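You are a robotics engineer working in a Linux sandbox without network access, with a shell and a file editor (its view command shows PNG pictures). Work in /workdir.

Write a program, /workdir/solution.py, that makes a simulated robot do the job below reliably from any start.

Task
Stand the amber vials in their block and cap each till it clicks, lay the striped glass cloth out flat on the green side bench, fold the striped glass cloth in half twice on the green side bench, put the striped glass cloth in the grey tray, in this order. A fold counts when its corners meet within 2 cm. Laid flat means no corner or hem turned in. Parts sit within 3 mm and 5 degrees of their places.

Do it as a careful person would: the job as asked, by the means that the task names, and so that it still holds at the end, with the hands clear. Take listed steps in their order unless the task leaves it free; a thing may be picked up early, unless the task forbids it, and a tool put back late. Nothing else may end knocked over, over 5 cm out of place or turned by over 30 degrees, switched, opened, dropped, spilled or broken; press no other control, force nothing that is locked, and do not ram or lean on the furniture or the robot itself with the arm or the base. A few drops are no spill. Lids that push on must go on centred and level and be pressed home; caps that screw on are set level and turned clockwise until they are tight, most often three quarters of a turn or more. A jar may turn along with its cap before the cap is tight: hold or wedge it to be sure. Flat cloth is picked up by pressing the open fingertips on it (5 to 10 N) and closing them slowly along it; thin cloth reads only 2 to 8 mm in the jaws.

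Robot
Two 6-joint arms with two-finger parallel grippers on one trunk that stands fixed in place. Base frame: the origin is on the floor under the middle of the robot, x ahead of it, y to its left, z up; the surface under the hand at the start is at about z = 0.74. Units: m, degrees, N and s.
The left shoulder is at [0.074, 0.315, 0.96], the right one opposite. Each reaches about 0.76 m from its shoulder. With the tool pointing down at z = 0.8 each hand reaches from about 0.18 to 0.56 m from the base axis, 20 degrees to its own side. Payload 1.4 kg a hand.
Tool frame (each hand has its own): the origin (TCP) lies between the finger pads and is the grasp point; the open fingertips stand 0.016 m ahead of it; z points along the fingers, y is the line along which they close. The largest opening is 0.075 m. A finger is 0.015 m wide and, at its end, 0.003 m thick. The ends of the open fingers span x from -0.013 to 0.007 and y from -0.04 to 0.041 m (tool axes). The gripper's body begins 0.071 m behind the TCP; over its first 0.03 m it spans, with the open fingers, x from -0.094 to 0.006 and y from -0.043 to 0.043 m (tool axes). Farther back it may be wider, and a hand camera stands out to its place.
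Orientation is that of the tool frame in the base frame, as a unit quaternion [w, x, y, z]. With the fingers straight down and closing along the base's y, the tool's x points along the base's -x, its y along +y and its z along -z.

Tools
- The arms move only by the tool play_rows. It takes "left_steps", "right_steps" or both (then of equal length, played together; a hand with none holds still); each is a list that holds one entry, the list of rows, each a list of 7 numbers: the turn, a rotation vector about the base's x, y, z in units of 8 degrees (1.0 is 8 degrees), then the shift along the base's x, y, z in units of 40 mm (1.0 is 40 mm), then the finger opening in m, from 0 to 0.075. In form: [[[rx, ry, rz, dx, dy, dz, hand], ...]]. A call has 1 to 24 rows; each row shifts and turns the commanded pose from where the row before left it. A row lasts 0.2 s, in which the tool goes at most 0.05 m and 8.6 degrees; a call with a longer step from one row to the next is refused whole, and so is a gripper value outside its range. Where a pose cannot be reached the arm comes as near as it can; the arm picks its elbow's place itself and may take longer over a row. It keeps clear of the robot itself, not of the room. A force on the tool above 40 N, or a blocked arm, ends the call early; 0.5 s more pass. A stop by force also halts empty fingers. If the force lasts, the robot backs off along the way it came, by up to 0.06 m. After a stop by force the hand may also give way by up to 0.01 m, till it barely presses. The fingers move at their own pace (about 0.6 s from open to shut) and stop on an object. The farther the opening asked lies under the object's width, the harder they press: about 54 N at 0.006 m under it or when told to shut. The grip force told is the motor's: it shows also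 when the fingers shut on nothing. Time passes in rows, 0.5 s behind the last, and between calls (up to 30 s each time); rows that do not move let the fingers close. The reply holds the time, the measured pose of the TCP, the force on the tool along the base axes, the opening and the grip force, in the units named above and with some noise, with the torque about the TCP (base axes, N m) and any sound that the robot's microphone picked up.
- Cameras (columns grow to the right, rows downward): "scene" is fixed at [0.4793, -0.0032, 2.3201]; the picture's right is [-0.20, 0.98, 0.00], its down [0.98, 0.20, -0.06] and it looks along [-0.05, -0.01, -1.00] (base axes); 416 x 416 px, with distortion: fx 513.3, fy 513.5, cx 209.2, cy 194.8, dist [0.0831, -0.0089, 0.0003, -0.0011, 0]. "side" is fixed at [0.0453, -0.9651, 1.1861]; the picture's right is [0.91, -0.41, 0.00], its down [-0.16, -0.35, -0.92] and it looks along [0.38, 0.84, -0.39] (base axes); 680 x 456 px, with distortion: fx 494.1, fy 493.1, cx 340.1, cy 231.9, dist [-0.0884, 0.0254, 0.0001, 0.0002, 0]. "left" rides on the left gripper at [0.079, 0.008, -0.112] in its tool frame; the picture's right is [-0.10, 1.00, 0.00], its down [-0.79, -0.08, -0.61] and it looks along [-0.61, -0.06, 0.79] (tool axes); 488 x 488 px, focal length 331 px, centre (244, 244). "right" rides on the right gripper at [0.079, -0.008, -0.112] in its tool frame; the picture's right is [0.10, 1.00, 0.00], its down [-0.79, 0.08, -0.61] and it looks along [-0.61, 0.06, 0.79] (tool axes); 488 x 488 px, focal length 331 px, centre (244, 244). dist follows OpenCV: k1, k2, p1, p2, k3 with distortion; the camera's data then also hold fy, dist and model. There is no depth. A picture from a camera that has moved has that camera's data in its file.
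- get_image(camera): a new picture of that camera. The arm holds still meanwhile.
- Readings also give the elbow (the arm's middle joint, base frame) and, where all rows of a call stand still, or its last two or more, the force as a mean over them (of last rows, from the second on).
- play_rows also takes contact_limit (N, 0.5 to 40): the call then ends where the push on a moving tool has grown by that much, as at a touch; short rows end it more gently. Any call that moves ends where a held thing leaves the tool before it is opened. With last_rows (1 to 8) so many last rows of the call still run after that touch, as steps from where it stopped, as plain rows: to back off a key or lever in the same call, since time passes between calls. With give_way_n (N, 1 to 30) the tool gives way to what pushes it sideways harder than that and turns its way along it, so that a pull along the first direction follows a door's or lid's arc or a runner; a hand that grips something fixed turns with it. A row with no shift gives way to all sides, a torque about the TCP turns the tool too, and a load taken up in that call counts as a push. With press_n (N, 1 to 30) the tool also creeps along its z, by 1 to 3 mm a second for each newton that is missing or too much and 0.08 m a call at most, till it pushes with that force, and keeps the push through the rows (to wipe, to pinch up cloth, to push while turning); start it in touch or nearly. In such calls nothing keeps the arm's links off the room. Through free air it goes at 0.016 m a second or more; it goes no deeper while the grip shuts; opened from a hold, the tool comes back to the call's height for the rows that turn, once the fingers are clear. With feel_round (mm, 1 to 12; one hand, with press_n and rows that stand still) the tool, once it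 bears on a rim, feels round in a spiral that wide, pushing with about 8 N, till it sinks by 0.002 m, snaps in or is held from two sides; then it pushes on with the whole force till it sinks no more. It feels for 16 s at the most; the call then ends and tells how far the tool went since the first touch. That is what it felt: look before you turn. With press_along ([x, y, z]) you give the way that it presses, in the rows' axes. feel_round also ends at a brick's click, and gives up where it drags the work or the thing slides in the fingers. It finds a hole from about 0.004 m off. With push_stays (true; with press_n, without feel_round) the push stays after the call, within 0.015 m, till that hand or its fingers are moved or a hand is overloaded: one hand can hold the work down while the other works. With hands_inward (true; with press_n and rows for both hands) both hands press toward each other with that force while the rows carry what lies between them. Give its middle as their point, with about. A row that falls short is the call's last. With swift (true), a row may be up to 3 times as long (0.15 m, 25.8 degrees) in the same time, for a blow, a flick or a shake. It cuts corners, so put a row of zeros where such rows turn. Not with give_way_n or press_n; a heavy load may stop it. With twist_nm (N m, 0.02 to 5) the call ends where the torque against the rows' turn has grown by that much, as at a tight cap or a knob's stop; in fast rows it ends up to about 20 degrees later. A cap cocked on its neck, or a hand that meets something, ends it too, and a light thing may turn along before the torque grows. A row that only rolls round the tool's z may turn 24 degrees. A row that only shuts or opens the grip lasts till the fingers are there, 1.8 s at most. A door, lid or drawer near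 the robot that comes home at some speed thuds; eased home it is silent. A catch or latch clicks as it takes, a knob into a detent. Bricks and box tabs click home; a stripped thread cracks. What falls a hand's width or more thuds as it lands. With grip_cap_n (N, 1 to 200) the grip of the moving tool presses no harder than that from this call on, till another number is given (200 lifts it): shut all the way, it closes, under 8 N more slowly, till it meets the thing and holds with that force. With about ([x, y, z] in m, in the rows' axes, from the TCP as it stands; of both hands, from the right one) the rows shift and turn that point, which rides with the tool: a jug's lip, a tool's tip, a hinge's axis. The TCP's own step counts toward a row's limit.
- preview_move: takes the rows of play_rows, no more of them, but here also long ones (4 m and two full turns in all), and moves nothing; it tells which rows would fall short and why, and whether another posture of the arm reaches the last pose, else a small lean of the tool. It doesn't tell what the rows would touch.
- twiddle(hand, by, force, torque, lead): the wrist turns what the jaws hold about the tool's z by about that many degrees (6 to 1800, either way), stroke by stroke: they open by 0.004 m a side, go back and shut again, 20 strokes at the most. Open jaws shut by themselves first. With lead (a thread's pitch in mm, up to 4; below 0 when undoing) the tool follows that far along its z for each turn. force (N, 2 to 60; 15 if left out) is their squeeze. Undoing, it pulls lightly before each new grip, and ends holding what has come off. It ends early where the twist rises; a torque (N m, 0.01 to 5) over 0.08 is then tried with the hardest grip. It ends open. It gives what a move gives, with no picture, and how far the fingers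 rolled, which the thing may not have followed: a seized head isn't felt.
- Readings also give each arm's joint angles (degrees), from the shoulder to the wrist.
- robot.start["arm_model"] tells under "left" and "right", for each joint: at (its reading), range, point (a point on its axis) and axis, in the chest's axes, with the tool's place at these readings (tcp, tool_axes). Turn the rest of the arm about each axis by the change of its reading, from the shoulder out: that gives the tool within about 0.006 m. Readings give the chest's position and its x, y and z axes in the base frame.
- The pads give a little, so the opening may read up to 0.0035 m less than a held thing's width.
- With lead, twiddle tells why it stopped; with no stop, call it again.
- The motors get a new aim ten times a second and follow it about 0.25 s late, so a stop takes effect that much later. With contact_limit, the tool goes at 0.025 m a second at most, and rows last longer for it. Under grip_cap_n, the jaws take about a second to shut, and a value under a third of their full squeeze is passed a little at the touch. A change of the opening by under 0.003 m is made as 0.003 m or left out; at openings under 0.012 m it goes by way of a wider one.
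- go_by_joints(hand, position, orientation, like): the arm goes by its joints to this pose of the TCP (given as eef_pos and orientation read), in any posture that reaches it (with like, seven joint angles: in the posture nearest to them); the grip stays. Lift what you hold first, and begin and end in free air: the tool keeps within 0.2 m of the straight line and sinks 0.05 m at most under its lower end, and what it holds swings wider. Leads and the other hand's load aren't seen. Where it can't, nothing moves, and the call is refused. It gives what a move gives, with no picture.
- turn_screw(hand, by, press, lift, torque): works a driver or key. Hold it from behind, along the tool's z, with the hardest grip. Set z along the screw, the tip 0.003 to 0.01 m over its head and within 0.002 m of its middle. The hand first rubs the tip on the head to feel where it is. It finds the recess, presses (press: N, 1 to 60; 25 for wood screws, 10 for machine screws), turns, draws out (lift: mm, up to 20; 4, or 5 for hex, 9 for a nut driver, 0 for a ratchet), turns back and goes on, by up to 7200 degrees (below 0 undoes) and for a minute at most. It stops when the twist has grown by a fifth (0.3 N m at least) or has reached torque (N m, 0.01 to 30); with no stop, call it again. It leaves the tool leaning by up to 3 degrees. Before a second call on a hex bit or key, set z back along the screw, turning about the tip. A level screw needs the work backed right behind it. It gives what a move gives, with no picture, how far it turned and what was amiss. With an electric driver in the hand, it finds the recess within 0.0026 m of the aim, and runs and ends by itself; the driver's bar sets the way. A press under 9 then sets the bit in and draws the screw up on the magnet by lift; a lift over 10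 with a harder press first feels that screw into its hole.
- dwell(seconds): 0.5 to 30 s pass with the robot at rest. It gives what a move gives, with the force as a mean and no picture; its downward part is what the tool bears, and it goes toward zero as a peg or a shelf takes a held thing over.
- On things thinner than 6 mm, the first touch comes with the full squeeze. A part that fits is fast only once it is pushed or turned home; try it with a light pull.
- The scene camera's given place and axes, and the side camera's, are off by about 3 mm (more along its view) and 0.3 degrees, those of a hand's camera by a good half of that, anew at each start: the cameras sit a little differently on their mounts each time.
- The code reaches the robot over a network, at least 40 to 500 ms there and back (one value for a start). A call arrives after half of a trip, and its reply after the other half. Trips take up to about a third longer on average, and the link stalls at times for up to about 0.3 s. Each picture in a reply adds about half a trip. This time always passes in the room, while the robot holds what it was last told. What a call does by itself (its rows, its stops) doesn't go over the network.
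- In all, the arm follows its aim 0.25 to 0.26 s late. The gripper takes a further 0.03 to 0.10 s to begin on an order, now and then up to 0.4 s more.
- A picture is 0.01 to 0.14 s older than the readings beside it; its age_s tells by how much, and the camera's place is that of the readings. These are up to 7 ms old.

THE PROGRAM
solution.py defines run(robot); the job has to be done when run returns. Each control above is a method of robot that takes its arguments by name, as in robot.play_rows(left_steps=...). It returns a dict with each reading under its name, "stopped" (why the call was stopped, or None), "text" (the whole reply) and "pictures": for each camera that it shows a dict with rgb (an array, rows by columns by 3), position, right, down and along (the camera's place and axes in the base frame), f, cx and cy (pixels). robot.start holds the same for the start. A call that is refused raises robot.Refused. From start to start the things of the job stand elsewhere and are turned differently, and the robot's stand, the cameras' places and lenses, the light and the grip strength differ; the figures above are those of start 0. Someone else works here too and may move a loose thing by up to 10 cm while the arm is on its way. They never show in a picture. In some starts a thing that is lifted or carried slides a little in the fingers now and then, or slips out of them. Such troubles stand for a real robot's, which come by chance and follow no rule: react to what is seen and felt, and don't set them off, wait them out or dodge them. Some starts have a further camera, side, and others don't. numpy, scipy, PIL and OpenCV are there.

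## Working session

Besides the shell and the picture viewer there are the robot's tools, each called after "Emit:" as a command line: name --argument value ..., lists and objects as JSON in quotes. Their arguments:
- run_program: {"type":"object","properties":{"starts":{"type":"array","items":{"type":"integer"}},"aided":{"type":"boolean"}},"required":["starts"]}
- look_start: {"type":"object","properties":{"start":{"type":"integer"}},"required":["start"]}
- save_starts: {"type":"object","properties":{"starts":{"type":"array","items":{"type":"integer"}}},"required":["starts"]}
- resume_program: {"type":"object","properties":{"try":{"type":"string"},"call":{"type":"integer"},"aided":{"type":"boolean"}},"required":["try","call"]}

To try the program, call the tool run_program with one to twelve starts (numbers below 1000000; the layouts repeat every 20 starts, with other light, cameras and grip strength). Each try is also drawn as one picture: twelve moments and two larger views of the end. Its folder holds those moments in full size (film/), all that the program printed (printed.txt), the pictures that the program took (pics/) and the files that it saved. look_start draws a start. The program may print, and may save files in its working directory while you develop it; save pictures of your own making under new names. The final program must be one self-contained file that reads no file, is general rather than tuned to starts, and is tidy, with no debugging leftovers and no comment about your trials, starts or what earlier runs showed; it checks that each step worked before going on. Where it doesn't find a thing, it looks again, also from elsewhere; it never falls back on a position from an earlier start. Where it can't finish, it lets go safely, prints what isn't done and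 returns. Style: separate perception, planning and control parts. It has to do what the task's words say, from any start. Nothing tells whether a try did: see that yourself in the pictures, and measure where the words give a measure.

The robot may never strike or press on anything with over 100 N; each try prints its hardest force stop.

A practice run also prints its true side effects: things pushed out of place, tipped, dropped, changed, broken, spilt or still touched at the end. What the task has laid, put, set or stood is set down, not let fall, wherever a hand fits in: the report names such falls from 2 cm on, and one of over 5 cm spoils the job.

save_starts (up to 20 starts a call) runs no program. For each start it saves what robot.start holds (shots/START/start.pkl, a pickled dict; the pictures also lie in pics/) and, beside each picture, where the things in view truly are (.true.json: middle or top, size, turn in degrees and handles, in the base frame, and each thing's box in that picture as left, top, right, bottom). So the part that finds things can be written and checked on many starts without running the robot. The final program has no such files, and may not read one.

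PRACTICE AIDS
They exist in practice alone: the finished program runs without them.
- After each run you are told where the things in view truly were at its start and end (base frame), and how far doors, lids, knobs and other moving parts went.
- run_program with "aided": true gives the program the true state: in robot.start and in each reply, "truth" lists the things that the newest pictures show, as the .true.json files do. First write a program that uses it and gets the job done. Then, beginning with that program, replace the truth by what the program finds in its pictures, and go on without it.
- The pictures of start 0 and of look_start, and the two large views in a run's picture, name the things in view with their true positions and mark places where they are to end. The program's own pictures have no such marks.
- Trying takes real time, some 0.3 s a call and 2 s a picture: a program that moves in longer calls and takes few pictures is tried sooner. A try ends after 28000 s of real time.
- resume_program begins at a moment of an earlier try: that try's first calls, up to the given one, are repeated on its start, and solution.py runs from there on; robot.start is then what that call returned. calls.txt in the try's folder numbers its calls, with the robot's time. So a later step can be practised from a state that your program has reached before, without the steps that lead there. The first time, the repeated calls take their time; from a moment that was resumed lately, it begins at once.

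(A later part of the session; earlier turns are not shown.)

```bash
cd /workdir && cat src/a_geom.py src/b_cam.py | head -400
```

```text
import copy
from functools import cached_property

import cv2
import numpy as np
from scipy import ndimage
from scipy.optimize import least_squares, linear_sum_assignment
from scipy.spatial.transform import Rotation

# =====================================================================================================
# Geometry and kinematics
# =====================================================================================================

HANDS = ("left", "right")
BENCH_Z = 0.74
OPEN = 0.075
UP = np.array([0.0, 0.0, 1.0])
DOWN = np.diag([-1.0, 1.0, -1.0])
MOST_ELBOW_BEND = 144.0

# The balls (x, y, z, radius in mm) round the upper arm, the forearm, the wrist and the hand that the arms keep apart.
ARM_BALLS = (((41, 0, 156, 50), (13, -1, 250, 62)),
             ((-32, 50, 21, 42), (-19, -68, 40, 20), (-56, -1, 139, 45), (-47, -51, 254, 11)),
             ((12, 0, 11, 56), (-45, -2, 70, 46)),
             ((-25, -27, -117, 4), (-38, 4, -118, 5), (98, -11, -112, 11), (-122, 51, -59, 2), (-63, -29, -93, 16),
              (-44, -20, 25, 21)))


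def vec(*values):
    return np.array(values, float)


def unit(v):
    v = np.asarray(v, float)
    return v / max(np.linalg.norm(v), 1e-12)


def unit_rows(rows):
    return rows / np.maximum(np.linalg.norm(rows, axis=1, keepdims=True), 1e-12)


def norm(v):
    return float(np.linalg.norm(v))


def at_height(p, z):
    return vec(p[0], p[1], z)


def rot(v):
    return cv2.Rodrigues(np.asarray(v, float))[0]


def rotvec(R):
    return Rotation.from_matrix(R).as_rotvec()


def wrap(degrees):
    return (degrees + 180.0) % 360.0 - 180.0


def bearing(v):
    return float(np.degrees(np.arctan2(v[1], v[0])))


def direction(degrees):
    return vec(np.cos(np.radians(degrees)), np.sin(np.radians(degrees)), 0.0)


def tool_axes(heading, tilt=0.0, roll=0.0):
    """Fingers down, swung by tilt toward the heading (where the hand camera looks), rolled about the heading."""
    h, t, r = np.radians([heading, tilt, roll])
    return rot([0, 0, h]) @ rot([r, 0, 0]) @ rot([0, -t, 0]) @ DOWN


class Kinematics:
    """One arm's joint chain, from the arm model that the robot reports."""

    def __init__(self, model, chest):
        used = [0, 1, 3, 4, 5, 6]
        points = np.array(model["point"], float)[used] + chest
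        axes = np.array([unit(model["axis"][i]) for i in used])
        tcp, R = np.array(model["tcp"], float) + chest, np.array(model["tool_axes"], float).T
        for j, angle in enumerate(np.radians(np.array(model["at"])[used])):
            back = rot(-angle * axes[j])
            points[j + 1:] = points[j] + (points[j + 1:] - points[j]) @ back.T
            axes[j + 1:] = axes[j + 1:] @ back.T
            tcp, R = points[j] + back @ (tcp - points[j]), back @ R
        self.points, self.axes, self.tcp, self.R = points, np.round(axes), tcp, np.round(R)
        self.limits = np.radians(np.array(model["range"], float)[used])
        self.limits[2, 1] = np.radians(MOST_ELBOW_BEND)
        self.base = points[0, :2]
        self.wrist = vec(points[5, 0], points[0, 1], points[5, 2])
        self.wrist_in_tool = self.R.T @ (self.wrist - tcp)

    def chain(self, q):
        """Joint points, joint axes, TCP and tool axes at joint angles q (radians)."""
        R, shift = np.eye(3), np.zeros(3)
        points, axes = np.empty((6, 3)), np.empty((6, 3))
        for j in range(6):
            points[j], axes[j] = R @ self.points[j] + shift, R @ self.axes[j]
            R = R @ rot(q[j] * self.axes[j])
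            shift = points[j] - R @ self.points[j]
        return points, axes, R @ self.tcp + shift, R @ self.R

    def forward(self, q):
        return self.chain(q)[2:]

    def solve(self, p, R, offsets=0.0):
        """Joint angles for a tool pose, and how far (degrees) the tightest joint stays inside its range."""
        P = self.points
        wrist = p + R @ self.wrist_in_tool
        out = wrist[:2] - self.base
        swing = np.arctan2(out[1], out[0])
        local = rot([0, 0, -swing]) @ R
        pitch = np.arctan2(local[0, 2], local[2, 2]) % (2 * np.pi)
        yaw = np.arccos(np.clip(local[1, 2] * self.R[1, 2], -1, 1))
        rest = (rot([0, pitch, 0]) @ rot(yaw * self.axes[4])).T @ local @ self.R.T
        roll = np.arctan2(rest[0, 2], rest[0, 0])
        last = self.wrist[2] - P[3, 2]
        r = np.hypot(*out) - (P[1, 0] - P[0, 0]) - last * np.sin(pitch)
        z = wrist[2] - P[1, 2] - last * np.cos(pitch)
        upper, fore = P[2, 2] - P[1, 2], np.hypot(*(P[3] - P[2])[[0, 2]])
        cosine = (r * r + z * z - upper ** 2 - fore ** 2) / (2 * upper * fore)
        bend = np.arccos(np.clip(cosine, -1, 1))
        shoulder = np.arctan2(r, z) - np.arctan2(fore * np.sin(bend), upper + fore * np.cos(bend))
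        elbow = bend - np.arctan2(*(P[3] - P[2])[[0, 2]])
        q = vec(swing * self.axes[0, 2], shoulder, elbow, pitch - shoulder - elbow, yaw, roll)
        read = q - offsets
        margin = min((read - self.limits[:, 0]).min(), (self.limits[:, 1] - read).min(), (bend - 0.2) / 2)
        return q, float(np.degrees(margin)) - 100 * max(cosine - 1, 0)

    def balls(self, p, R):
        """The arm at this tool pose as balls (x, y, z, radius)."""
        q = self.solve(p, R)[0]
        points, turn, frames = self.chain(q)[0], rot(q[0] * self.axes[0]), []
        for j in (1, 2, 3):
            turn = turn @ rot(q[j] * self.axes[j])
            frames.append((points[j], turn))
        return np.vstack([np.column_stack([origin + balls[:, :3] @ axes.T, balls[:, 3]])
                          for (origin, axes), link in zip(frames + [(p, R)], ARM_BALLS) for balls in [np.array(link) / 1000]])

    def radial(self, p):
        return bearing(np.asarray(p)[:2] - self.base)

    def distance(self, p):
        return norm(np.asarray(p)[:2] - self.base)


class ArmModel(Kinematics):
    """Kinematics with what calibration finds: joint offsets, sag, the camera's seat and the error at mid-reach."""

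    USUAL = np.r_[np.radians([0, -0.3, 0.8, 0, 0, 0, 0.45, 0.15]), np.zeros(9)]
    SPREAD = np.r_[np.radians([0.6, 0.5, 0.8, 2.0, 2.0, 2.0, 0.25, 0.15]), 0.0018, 0.0018, 0.0025, [0.003] * 3,
                   [0.002] * 3]

    def __init__(self, start, hand):
        super().__init__(start["arm_model"][hand], np.array(start["chest position"], float))
        picture, model = start["pictures"][hand], start["arm_model"][hand]
        tool = Rotation.from_matrix(np.array(model["tool_axes"], float).T).as_matrix()
        camera = Rotation.from_matrix(np.column_stack([picture[k] for k in ("right", "down", "along")])).as_matrix()
        self.seat = tool.T @ (np.array(picture["position"]) - start[hand + "_eef_pos"]), tool.T @ camera
        self.errors = self.USUAL.copy()
        self.middle = vec(self.base[0] + 0.39, self.base[1], 0.8)
        self.middle_joints, self.shifts = self.solve(self.middle, DOWN)[0], {}

    def shift(self):
        """The offset of the whole arm with which its error at mid-reach is the calibrated one."""
        key, q = self.errors[:8].tobytes(), self.middle_joints
        if key not in self.shifts:
            self.shifts = {key: self.middle - self.forward(q + self.deviation(q))[0]}
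        return self.shifts[key] + self.errors[14:]

    def deviation(self, q):
        e = self.errors
        return e[:6] + vec(0, e[6] * (np.sin(q[1]) - 0.6), 0, e[7] * np.tanh(4 * np.sin(q[1:4].sum())), 0, 0)

    def pose(self, q):
        """The tool's true pose at the joint readings q."""
        p, R = self.forward(q + self.deviation(q))
        return p + self.shift(), R

    def joints(self, p, R):
        """The joint readings at which the tool truly has this pose."""
        q = self.solve(p - self.shift(), R)[0]
        return q - self.deviation(q - self.deviation(q))

    def margin(self, p, R):
        """How far (degrees) the arm stays inside its joints' ranges and away from the trunk."""
        x, y, z = p - self.shift() - 0.245 * R[:, 2]
        off_trunk = min(np.hypot(x, max(abs(y) - 0.08, 0)) - 0.17 + 2 * max(z - 1.15, 0),
                        np.hypot(x, 2 * max(abs(y) - 0.09, 0)) - 0.232 + 2 * max(z - 1.1, 0))
        return min(self.solve(p - self.shift(), R, self.errors[:6])[1], 200 * off_trunk)

    def true_seat(self):
        return self.seat[0] + self.seat[1] @ self.errors[8:11], self.seat[1] @ rot(self.errors[11:14])

    def camera(self, p, R):
        position, axes = self.true_seat()
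        return p + R @ position, R @ axes


FINGERTIPS = np.array([[0.004, -0.0395, 0.0139], [0.004, 0.0395, 0.0139]])


def gripper_slabs(opening):
    """The fingers and the gripper's body as convex pieces of eight corners each, in the tool's axes."""
    fin = [(0.016, -0.007, 0.003), (-0.004, -0.024, 0.009), (-0.026, -0.05, 0.017), (-0.045, -0.094, 0.028),
           (-0.058, -0.094, 0.028)]
    slabs = [[(x, side * (opening / 2 + y), z) for z, far, thick in pair for x in (0.007, far) for y in (0, thick)]
             for pair in zip(fin, fin[1:]) for side in (-1, 1)]
    for zs, half in (((-0.056, -0.068), opening / 2 + 0.028), ((-0.068, -0.085), 0.048)):
        slabs.append([(x, y, z) for z in zs for x in (0.007, -0.094) for y in (-half, half)])
    return np.array(slabs)


# =====================================================================================================
# Perception: cameras, colours and edges
# =====================================================================================================

class View:
    """A picture with its camera's lens and pose (axes: right, down, along as columns)."""

    range = 3.0

    def __init__(self, picture):
        self.rgb = np.asarray(picture["rgb"])
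        self.position = np.array(picture["position"], float)
        axes = np.column_stack([picture["right"], picture["down"], picture["along"]])
        self.axes = Rotation.from_matrix(axes).as_matrix()
        self.focal = vec(picture["f"], picture.get("fy", picture["f"]))
        self.centre = vec(picture["cx"], picture["cy"]) - 0.5
        self.dist = np.array(picture.get("dist", np.zeros(5)), float)
        self.clear = np.ones(self.rgb.shape[:2], np.float32)
        self.measure_colours()

    def measure_colours(self):
        """Logarithms of brightness and of colour ratios, the latter freed of the camera's cast by the bench's colour."""
        logs = np.log(cv2.GaussianBlur(self.rgb.astype(np.float32), (0, 0), 0.6) + 8.0)
        self.light = logs.mean(axis=2)
        self.green = logs[..., 1] - 0.5 * (logs[..., 0] + logs[..., 2])
        self.bench_green = float(np.clip(np.percentile(self.green[self.clear > 0], 90), 0.17, 0.26))
        bench = (self.green > 0.75 * self.bench_green) & (self.green < 0.3) & (self.clear > 0)
        warm = logs[..., 0] - logs[..., 2]
        self.bench_light = float(np.median(self.light[bench] if bench.sum() > 500 else self.light))
        warm -= np.median(warm[bench]) + 0.07 if bench.sum() > 500 else 0.0
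        self.red, self.amber = warm / 2 - self.green, warm / 2 + self.green

    def hide(self, points, border):
        """Marks the picture of a convex thing as telling nothing."""
        shape = np.zeros(self.clear.shape, np.uint8)
        if ((points - self.position) @ self.axes[:, 2]).min() > 0.02:
            cv2.fillConvexPoly(shape, cv2.convexHull(np.round(self.project(points)).astype(np.int32)), 1)
            self.clear[cv2.dilate(shape, np.ones((2 * border + 1,) * 2, np.uint8)) > 0] = 0

    def project(self, points, pose=None):
        position, axes = pose or (self.position, self.axes)
        local = (np.asarray(points, float) - position) @ axes
        xy = local[..., :2] / np.maximum(local[..., 2:], 1e-3)
        return self.distort(xy) * self.focal + self.centre

    def distort(self, xy):
        if not self.dist.any():
            return xy
        k1, k2, p1, p2, k3 = self.dist
        x, y = xy[..., 0], xy[..., 1]
        r2 = np.minimum(x * x + y * y, 2.0)
        gain = 1 + r2 * (k1 + r2 * (k2 + r2 * k3))
        return np.stack([x * gain + 2 * p1 * x * y + p2 * (r2 + 2 * x * x),
                         y * gain + 2 * p2 * x * y + p1 * (r2 + 2 * y * y)], axis=-1)

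    def rays(self, pixels):
        seen = (np.asarray(pixels, float) - self.centre) / self.focal
        xy = seen
        for _ in range(6):
            xy = xy + seen - self.distort(xy)
        return np.concatenate([xy, np.ones_like(xy[..., :1])], axis=-1) @ self.axes.T

    def on_plane(self, pixels, z):
        rays = self.rays(pixels)
        return self.position + rays * (z - self.position[2]) / np.minimum(rays[..., 2:], -1e-3)


class HandView(View):
    """A hand camera's picture. Its pose follows the arm's calibration; the gripper is masked out."""

    range = 0.8

    def __init__(self, picture, model, opening, border=7):
        super().__init__(picture)
        self.model, self.opening, self.play = model, opening, np.zeros(6)
        tool = self.axes @ model.seat[1].T
        self.joints = model.solve(self.position - tool @ model.seat[0], tool)[0]
        for slab in gripper_slabs(opening):
            cv2.fillConvexPoly(self.clear, cv2.convexHull(self.project(slab, model.true_seat()).astype(np.int32)), 0)
        self.clear[380:] = 0
        self.clear = cv2.erode(self.clear, np.ones((2 * border + 1,) * 2, np.uint8))
        self.measure_colours()
        self.refresh()

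    def refresh(self):
        self.tool = self.model.pose(self.joints + self.play)
        self.position, self.axes = self.model.camera(*self.tool)
        return self


def sample(image, pixels, outside=0.0):
    pixels = np.asarray(pixels, float)
    return ndimage.map_coordinates(image, [pixels[..., 1], pixels[..., 0]], order=1, cval=outside)


def greenness(view, pixels):
    """1 on the bare bench, 0 on things that are not green, nan where the picture does not tell."""
    level = np.clip(sample(view.green, pixels) / view.bench_green, 0.0, 1.0)
    return np.where(sample(view.clear, pixels) > 0.99, level, np.nan)


class Plan:
    """A square grid over the bench, for seeing pictures from above."""

    def __init__(self, low, high, cell):
        self.low, self.cell = np.asarray(low, float)[:2], cell
        self.xy = np.stack(np.meshgrid(*(np.arange(low[i], high[i], cell) for i in (0, 1)), indexing="ij"), axis=-1)

    def pixels(self, view, z):
        return view.project(np.dstack([self.xy, np.full(self.xy.shape[:2], z)]))

    def point(self, index, z=BENCH_Z):
        return at_height(self.low + np.asarray(index, float) * self.cell, z)

    def index(self, points):
        return (np.asarray(points, float)[..., :2] - self.low) / self.cell


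def trace_edges(view, image, points, normals, reach, tangents=None):
    """Searches across a projected outline for where the image rises outward, or a list of images changes either way.

    Gives those pixels, the directions of the search and which of them were found."""
    start = view.project(points)
    along = view.project(points + 1e-4 * (np.cross(UP, normals) if tangents is None else tangents)) - start
    across = along[:, ::-1] * (1, -1) / np.maximum(np.linalg.norm(along, axis=1, keepdims=True), 1e-9)
    across *= np.sign(np.sum((view.project(points + 1e-4 * normals) - start) * across, axis=1))[:, None]
    steps = np.arange(-reach - 1.0, reach + 1.01, 0.5)
    pixels = start[:, None] + steps[None, :, None] * across[:, None]
    values = np.array([sample(layer, pixels) for layer in (image if isinstance(image, list) else [image])])
    rise = values[..., 4:] - values[..., :-4]
    rise = np.linalg.norm(rise, axis=0) if isinstance(image, list) else rise[0]
    best = rise.argmax(axis=1)
    inner = np.clip(best, 1, rise.shape[1] - 2)
    a, b, c = (rise[np.arange(len(points)), inner + k] for k in (-1, 0, 1))
    offset = steps[2:-2][inner] + 0.25 * np.clip((a - c) / np.minimum(a - 2 * b + c, -1e-6), -1, 1)
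    found = (b > 0.06) & (best == inner) & (sample(view.clear, pixels).min(axis=1) > 0.99)
    return start + offset[:, None] * across, across, found


def largest(mask):
    labels, count = ndimage.label(mask)
    return labels == np.argmax(np.bincount(labels.ravel())[1:]) + 1 if count else mask


def peaks(score, least, apart, most):
    """Indices of the highest local maxima."""
    found = np.argwhere((score >= least) & (score == ndimage.maximum_filter(score, 2 * apart + 1)))
    return found[np.argsort(-score[tuple(found.T)])[:most]]


def find_fingertips(views):
    """Pixels of the two open fingertips, which stand dark at the same place in all these pictures of one hand."""
    light = np.percentile([v.light for v in views], 75, axis=0).astype(np.float32)
    tips = []
    for u, v in np.round(views[0].project(FINGERTIPS, views[0].model.seat)).astype(int):
        patch = cv2.resize(light[v - 28:v + 32, u - 30:u + 30], None, fx=4, fy=4, interpolation=cv2.INTER_CUBIC)
        labels = ndimage.label(patch < (np.percentile(patch, 3) + np.median(patch[:60])) / 2)[0]
        rows, columns = np.nonzero(labels == np.argmax(np.bincount(labels[-1], minlength=2)[1:]) + 1)
        if len(rows) < 500 or rows.min() == 0:
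            return None
        end = rows < rows.min() + 32
        tips.append((vec(columns[end].mean(), rows[end].mean()) + 0.5) / 4 - 0.5 + (u - 30, v - 28))
    return np.array(tips)
```

```bash
cd /workdir && ls; ls runs 2>/dev/null | tail -8; cat dev/t_f3.py dev/sm.py; python3 dev/t_f3.py 033
```

```text
__pycache__
dev
pics
runs
shots
solution.py
src
src_018
src_020
src_022
src_023
src_026
src_028
src_029
src_030
src_031
src_032
src_033
start0
033_start536
033_start537
033_start538
033_start539
033_start540
033_start541
033_start542
033_start543
import re,sys,glob,numpy as np
def C(l): return np.array(eval(re.search(r'\[\[.*\]\]',l).group(0)),float)
I=lambda v:str(np.round(v).astype(int).tolist()).replace(' ','')
for run in sys.argv[1:]:
  for d in sorted(glob.glob('/workdir/runs/%s_start*'%run)):
    L=open(d+'/note.txt',errors='ignore').read().split('\n'); cur=None; last=None
    for l in L:
        if l.startswith('FOLD 2'): cur=dict(head=re.sub("[{}':,]",'',l[7:]),b=last,op=None,laid=None,at='')
        if cur and l.startswith('  lifted'): cur['op']=float(re.findall(r'0\.\d+',l)[0])*1e3
        if cur and l.startswith('  nip'): cur['nip']=[np.array(x.split(),float) for x in re.findall(r'\[([^\]]*)\]',l)]
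        if cur and l.startswith('  at'): cur['at']=l[4:]
        if cur and l.startswith('T laid') and '[[' in l: cur['laid']=C(l)
        if l.startswith('T look') and '[[' in l:
            last=C(l)
            if cur and 'nip' in cur:
                b=cur['b']; o=np.argsort(b[:,1]); top,bot=o[:2],o[2:]; top=top[np.argsort(b[top,2])]; e,h,s,t=cur['nip'][:4]
                print(d[-12:],'#'+l.split()[3],cur['head'],'op',cur['op'],'edge-c %d hem-c %d'%(e[1]-b[top,1].mean(),h[1]-b[bot,1].mean()),'bottom moved',I((last[bot]-b[bot]).mean(0)[:2]),'top-bottom',I(last[top[0]]-last[bot].mean(0)),I(last[top[1]]-last[bot].mean(0)),'at',cur['at'])
            cur=None
import re,sys,glob,numpy as np
def C(l): return np.array(eval(re.search(r'\[\[.*\]\]',l).group(0)),float)
def dm(c): return int(max(np.linalg.norm(a-b) for a in c for b in c))
for d in sorted(glob.glob('/workdir/runs/%s_start*'%sys.argv[1])):
    if sys.argv[2:] and d[-3:] not in sys.argv[2:]: continue
    out=[];st='';L=open(d+'/note.txt',errors='ignore').read().split('\n'); T=None
    for l in L:
        if l.startswith('VIALS'): out=['vials@%s'%l.split()[-1]]
        elif l.startswith('V '): st=l.split()[1]; out.append('\n   %s%s'%(st,re.search(r"'m': (\[.*\])",l).group(1).replace(' ','')) +('' if st=='hang' else 's'+re.search(r"'side': (-?\d)",l).group(1)))
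        elif l.startswith('  tail'): out.append('tail(%s)'%l.split()[-1].replace('np.float64(','').strip(')'))
        elif l.startswith('  taut'): out.append('taut'+l.split()[-1])
        elif l.startswith('  lifted') and not st=='' : out.append('o'+'/'.join('%.1f'%(1e3*float(x)) for x in re.findall(r'0\.\d+',l)))
        elif l.startswith('TROUBLE') or l.startswith('CRASH'): out.append('['+l[:60]+']')
        elif l.startswith('IRON'): out.append('\n   '+l)
        elif l.startswith('  apex'): out.append('apex(%s)'%l.split()[-1].replace('np.float64(','').strip(')'))
        elif l.startswith('  keep'): out.append(l[2:8])
        elif l.startswith('TRIAL'): st='FOLD 1'; out.append('\n   '+l)
        elif l.startswith(('FOLD','STOW')): st=l[:6]; out.append('\n   '+l)
        elif l.startswith('T look') and '[[' in l: T=C(l); n=l.split()[3]
        elif l.startswith('Q '):
            if st[:4] in('FOLD','STOW'):
                if T is not None: out.append('#%s -> %s'%(n,dm(T) if st!='FOLD 1' else [int(np.linalg.norm(T[i]-T[j])) for i,j in((0,1),(2,3))]))
            else: out.append('#%s -> %s'%(n if T is not None else '',re.sub(r'\s+',' ',l[2:]).replace('. ',' ').replace('0.','.')))
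        elif l.startswith('  mismatch'): out.append('mm'+l.split()[-1])
        elif l.startswith('   #') and 'stopped' in l: out.append('{'+re.sub(r'.*stopped.: .','',l)[:28]+'}')
    print(d[-3:],' '.join(out))
033_start533 #700 0.06 B 0.0 op 3.4 edge-c 12 hem-c 3 bottom moved [1,6] top-bottom [-8,-22,40] [-10,-38,7] at  [ 3.  1. 12.]
033_start534 #710 0.048 B 0.0 op 3.8 edge-c -6 hem-c 1 bottom moved [0,-8] top-bottom [-24,-8,26] [-15,2,0] at  [ 3. -6. 12.]
033_start537 #938 0.06 C 0.0 op 3.7 edge-c 1 hem-c -1 bottom moved [6,-2] top-bottom [-11,-66,10] [-9,-11,18] at  [ 5. -6. 13.]
033_start538 #738 0.06 C 0.015 op 2.7 edge-c -3 hem-c 6 bottom moved [1,-12] top-bottom [-12,-52,6] [-24,1,22] at  [ 3. -5. 11.]
033_start539 #748 0.06 A 0.015 op 6.0 edge-c -7 hem-c 0 bottom moved [0,0] top-bottom [6,-20,10] [16,-15,8] at  [ 4. -5. 10.]
033_start541 #695 0.048 C 0.015 op 2.9 edge-c 4 hem-c 1 bottom moved [0,8] top-bottom [14,7,8] [-28,-65,34] at  [ 7.  1. 12.]
033_start542 #783 0.048 C 0.0 op 2.2 edge-c -11 hem-c 1 bottom moved [3,-5] top-bottom [0,2,6] [-20,-34,-6] at  [ 4. -5. 12.]
```

```bash
cd /workdir && python3 dev/t_f3.py 030 031 032 | cut -c1-190; python3 dev/sm.py 032 | cut -c1-200 | grep -v "^   \(hang\|edge\|IRON\)"; python3 dev/sm.py 031 | cut -c1-200 | grep -v "^   \(hang\|edge\|IRON\)"
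```

```text
030_start410 #228 apex 0.12 bias 0.016  op 3.7 edge-c 2 hem-c 2 bottom moved [-2,0] top-bottom [-6,10,12] [2,16,6] at  [ 1.  1. 12.]
030_start428 #251 apex 0.12 bias 0.016  op 2.9 edge-c 0 hem-c 3 bottom moved [0,12] top-bottom [-74,-91,8] [-2,7,14] at  [ 3.  1. 13.]
030_start436 #265 apex 0.12 bias 0.016  op 5.4 edge-c 1 hem-c 1 bottom moved [0,-12] top-bottom [-5,24,4] [0,30,2] at  [-0. -3. 14.]
031_start468 #207 0.018 B op 6.0 edge-c -3 hem-c -1 bottom moved [0,2] top-bottom [0,-15,4] [4,-8,4] at  [ 0. -1. 13.]
031_start476 #227 0.018 B op 2.2 edge-c -2 hem-c 0 bottom moved [2,-11] top-bottom [-19,-18,4] [-10,0,6] at  [ 5. -9. 36.]
031_start490 #432 0.03 A op 4.0 edge-c -3 hem-c -3 bottom moved [3,-1] top-bottom [-2,-4,4] [-12,-9,10] at  [ 1.  2. 11.]
031_start508 #224 0.0 B op 6.3 edge-c -2 hem-c -3 bottom moved [4,0] top-bottom [-10,-16,20] [-6,-10,10] at  [ 1. -2. 14.]
031_start516 #272 0.0 B op 3.7 edge-c 0 hem-c 2 bottom moved [0,-13] top-bottom [-6,-11,10] [0,-5,7] at  [  2. -11.  40.]
032_start520 #549  op 2.4 edge-c -16 hem-c 0 bottom moved [1,0] top-bottom [-24,-32,14] [-5,4,14] at  [ 5. -7. 12.]
032_start521 #494  op 2.4 edge-c 3 hem-c 1 bottom moved [2,-20] top-bottom [-10,2,19] [-2,23,19] at  [  4. -11.  11.]
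032_start522 #423  op 3.0 edge-c 0 hem-c 3 bottom moved [4,-8] top-bottom [-29,-29,28] [-2,13,16] at  [ 4. -8. 12.]
032_start523 #464  op 5.8 edge-c -4 hem-c 2 bottom moved [4,2] top-bottom [0,-10,16] [7,-2,10] at  [ 5. -2. 10.]
032_start524 #624  op 3.2 edge-c -1 hem-c 1 bottom moved [3,6] top-bottom [-12,4,6] [-6,22,2] at  [ 4. -0. 12.]
032_start525 #541  op 3.8 edge-c -1 hem-c 10 bottom moved [-1,4] top-bottom [3,2,18] [9,10,11] at  [ 4. -5. 12.]
032_start526 #643  op 3.2 edge-c 3 hem-c 5 bottom moved [-2,10] top-bottom [-7,-14,21] [1,10,15] at  [ 4. -6. 13.]
032_start527 #428  op 2.4 edge-c -2 hem-c 2 bottom moved [3,4] top-bottom [-1,-24,21] [5,-1,19] at  [ 4. -5. 11.]
032_start528 #677  op 3.1 edge-c -1 hem-c 1 bottom moved [8,2] top-bottom [-8,2,20] [-50,-58,26] at  [ 3. -5. 11.]
032_start529 #520  op 3.3 edge-c -2 hem-c 16 bottom moved [2,-10] top-bottom [10,11,22] [12,34,6] at  [ 5. -5. 12.]
032_start530 #537  op 2.6 edge-c 1 hem-c 4 bottom moved [0,-16] top-bottom [-11,10,12] [-4,28,9] at  [  4. -10.  12.]
032_start531 #654  op 2.6 edge-c 0 hem-c 3 bottom moved [3,2] top-bottom [0,-14,8] [4,2,12] at  [ 5. -5. 11.]
520 vials@381.4 #305 -> .23 [114 202 164 23.] [-.09 0 .47 .21] 44 20  
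   FOLD 1 {stopped in row 7 (left hand)} o2.1/2.1 #523 -> [32, 4] mm1.65 
   FOLD 2 o2.4 #549 -> 44 mm0.97 
   STOW 58.0 0.008 {stopped in row 7 (right hand} o2.4 #586 -> 40 mm0.84
521 vials@349.3 #301 -> .23 [147 163 113 245.] [0 0 0 .38] 70 8  
   FOLD 1 o2.4/2.0 #470 -> [6, 5] mm0.56 
   FOLD 2 o2.4 #494 -> 32 mm2.38 
   STOW 42.0 0.016 o2.8 #529 -> 27 mm2.19
522 vials@360.9 #274 -> .26 [115 254 148 234.] [0 .28 0 0 ] 44 20  
   FOLD 1 o2.1/2.1 #398 -> [4, 13] mm0.53 
   FOLD 2 o3.0 #423 -> 53 mm1.90 
   STOW 58.0 0.0 {stopped in row 8 (right hand} o3.3 #459 -> 40 mm1.09
523 vials@409.4 #310 -> .25 [156 144 243 164.] [.08 0 0 .7 ] 64 13  
   FOLD 1 {stopped in row 7 (left hand)} o2.2/2.2 #439 -> [10, 8] mm0.90 
   FOLD 2 o5.8 #464 -> 19 mm0.63 
   STOW 58.0 0.008 {stopped in row 7 (right hand} o3.4 #502 -> 11 mm0.72
524 vials@438.0 #359 -> .25 [125 263 144 209.] [.46 0 0 .21] 52 33  
   FOLD 1 o2.4/2.4 #598 -> [6, 6] mm1.12 
   FOLD 2 o3.2 #624 -> 25 mm2.22 
   STOW 42.0 0.016 {stopped in row 7 (right hand} o2.4 #660 -> 17 mm1.22
525 vials@297.4 #264 -> .28 [112 268 112 269.] [.34 0 0 0 ] 54 4  
   FOLD 1 {stopped in row 7 (right hand} o2.1/2.0 #515 -> [6, 31] mm3.86 
   FOLD 2 o3.8 #541 -> 26 mm1.25 
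   STOW 58.0 0.0 {stopped in row 9 (right hand} o2.7 #576 -> 21 mm0.75
526 vials@474.4 #382 -> .27 [121 237 109 26.] [ 0 0 0 -.36] 72 9  
   FOLD 1 o2.2/2.2 #616 -> [6, 6] mm1.80 
   FOLD 2 o3.2 #643 -> 28 mm1.59 
   STOW 58.0 0.008 o3.6 #677 -> 23 mm1.36
527 vials@299.6 #259 -> .23 [214 128 229 94.] [-.17 0 0 .39] 69 40  
   FOLD 1 o2.2/2.2 #404 -> [10, 9] mm0.57 
   FOLD 2 o2.4 #428 -> 32 mm1.48 
   STOW 42.0 0.016 o2.2 #462 -> 52 mm2.06
528 vials@401.4 #329 -> .26 [158 278 108 22.] [.58 0 .46 0 ] 44 32  
   FOLD 1 o2.0/2.0 #651 -> [6, 11] mm0.87 
   FOLD 2 o3.1 #677 -> 82 mm0.94 
   STOW 58.0 0.0 o3.1 #714 -> 17 mm0.88
529 vials@420.7 #281 -> .25 [ 77 265 155 233.] [ 0 0 -.3 .2] 56 32  
   FOLD 1 {stopped in row 7 (left hand)} o2.2/2.2 #494 -> [9, 41] mm2.35 
   FOLD 2 o3.3 #520 -> 56 mm1.69 
   STOW 58.0 0.008 {stopped in row 8 (right hand} o2.6 #555 -> 49 mm1.44
530 vials@528.0 #386 -> .25 [ 89 269 113 24.] [ 0 .13 -.03 .02] 76 20  
   FOLD 1 o2.1/2.3 #510 -> [8, 12] mm0.90 
   FOLD 2 o2.6 #537 -> 33 mm2.57 
   STOW 42.0 0.016 {stopped in row 6 (right hand} o1.8 #576 -> 15 mm1.95
531 vials@435.3 #367 -> .27 [148 269 141 181.] [.6 0 0 0 ] 62 58  
   FOLD 1 o2.2/2.2 #628 -> [4, 5] mm1.08 
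   FOLD 2 o2.6 #654 -> 16 mm1.84 
   STOW 58.0 0.0 o1.9 #688 -> 29 mm1.59
468 #50 -> .26 [176 276 108 229.] [0 0 .48 0 ] 44 43  
   FOLD 1 o2.0/2.2 #172 -> [13, 5] mm0.67 
   FOLD 2 0.018 B o6.0 #207 -> 17 mm0.91 
   STOW {stopped in row 8 (right hand} o2.7 #249 -> 33 mm2.19 #278 -> 33 
470 #47 -> .25 [ 97 266 113 237.] [ 0 .15 -.04 -.02] 76 21  
476 #47 -> .24 [107 235 170 219.] [ 0 0 .44 -.05] 36 24  
   FOLD 1 o2.2/2.2 #194 -> [10, 5] mm1.97 
   FOLD 2 0.018 B o2.2 #227 -> 27 mm1.61 #244 -> 27 
478 #49 -> .26 [136 241 144 235.] [ .05 0 -.07 -.25] 33 28  
488 #49 -> .26 [173 280 108 229.] [0 0 .5 0 ] 46 43  
490 #49 -> .25 [106 267 112 234.] [0 .17 0 .06] 73 22  
   FOLD 1 {stopped in row 7 (right hand} o2.3/2.1 #404 -> [10, 3] mm1.00 
   FOLD 2 0.03 A o4.0 #432 -> 17 mm0.74 
   STOW o2.9 #466 -> 29 mm1.81
496 #48 -> .25 [111 239 171 214.] [ 0 -.08 .6 -.1 ] 32 23  
498 #48 -> .26 [136 235 152 23.] [ .08 0 -.16 -.16] 37 29  
   FOLD 1 {stopped in row 7 (left hand)} o1.9/2.2 #327 -> [8, 2] mm7.55
508 #48 -> .26 [179 274 109 226.] [0 0 .46 0 ] 44 44  
   FOLD 1 o2.1/2.3 #188 -> [6, 5] mm0.92 
   FOLD 2 0.0 B o6.3 #224 -> 28 mm18.12 #241 -> 28 
510 #49 -> .25 [ 97 268 111 236.] [ 0 .12 -.03 .02] 77 20  
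516 #48 -> .24 [106 236 170 217.] [-.08 -.05 .42 -.08] 36 24  
   FOLD 1 o2.4/2.4 #237 -> [5, 7] mm1.39 
   FOLD 2 0.0 B o3.7 #272 -> 18 mm1.06 
   STOW o3.2 #308 -> 32 mm2.38 #337 -> 32 
518 #48 -> .26 [142 240 146 231.] [ .06 -.19 -.05 -.3 ] 31 30  
```

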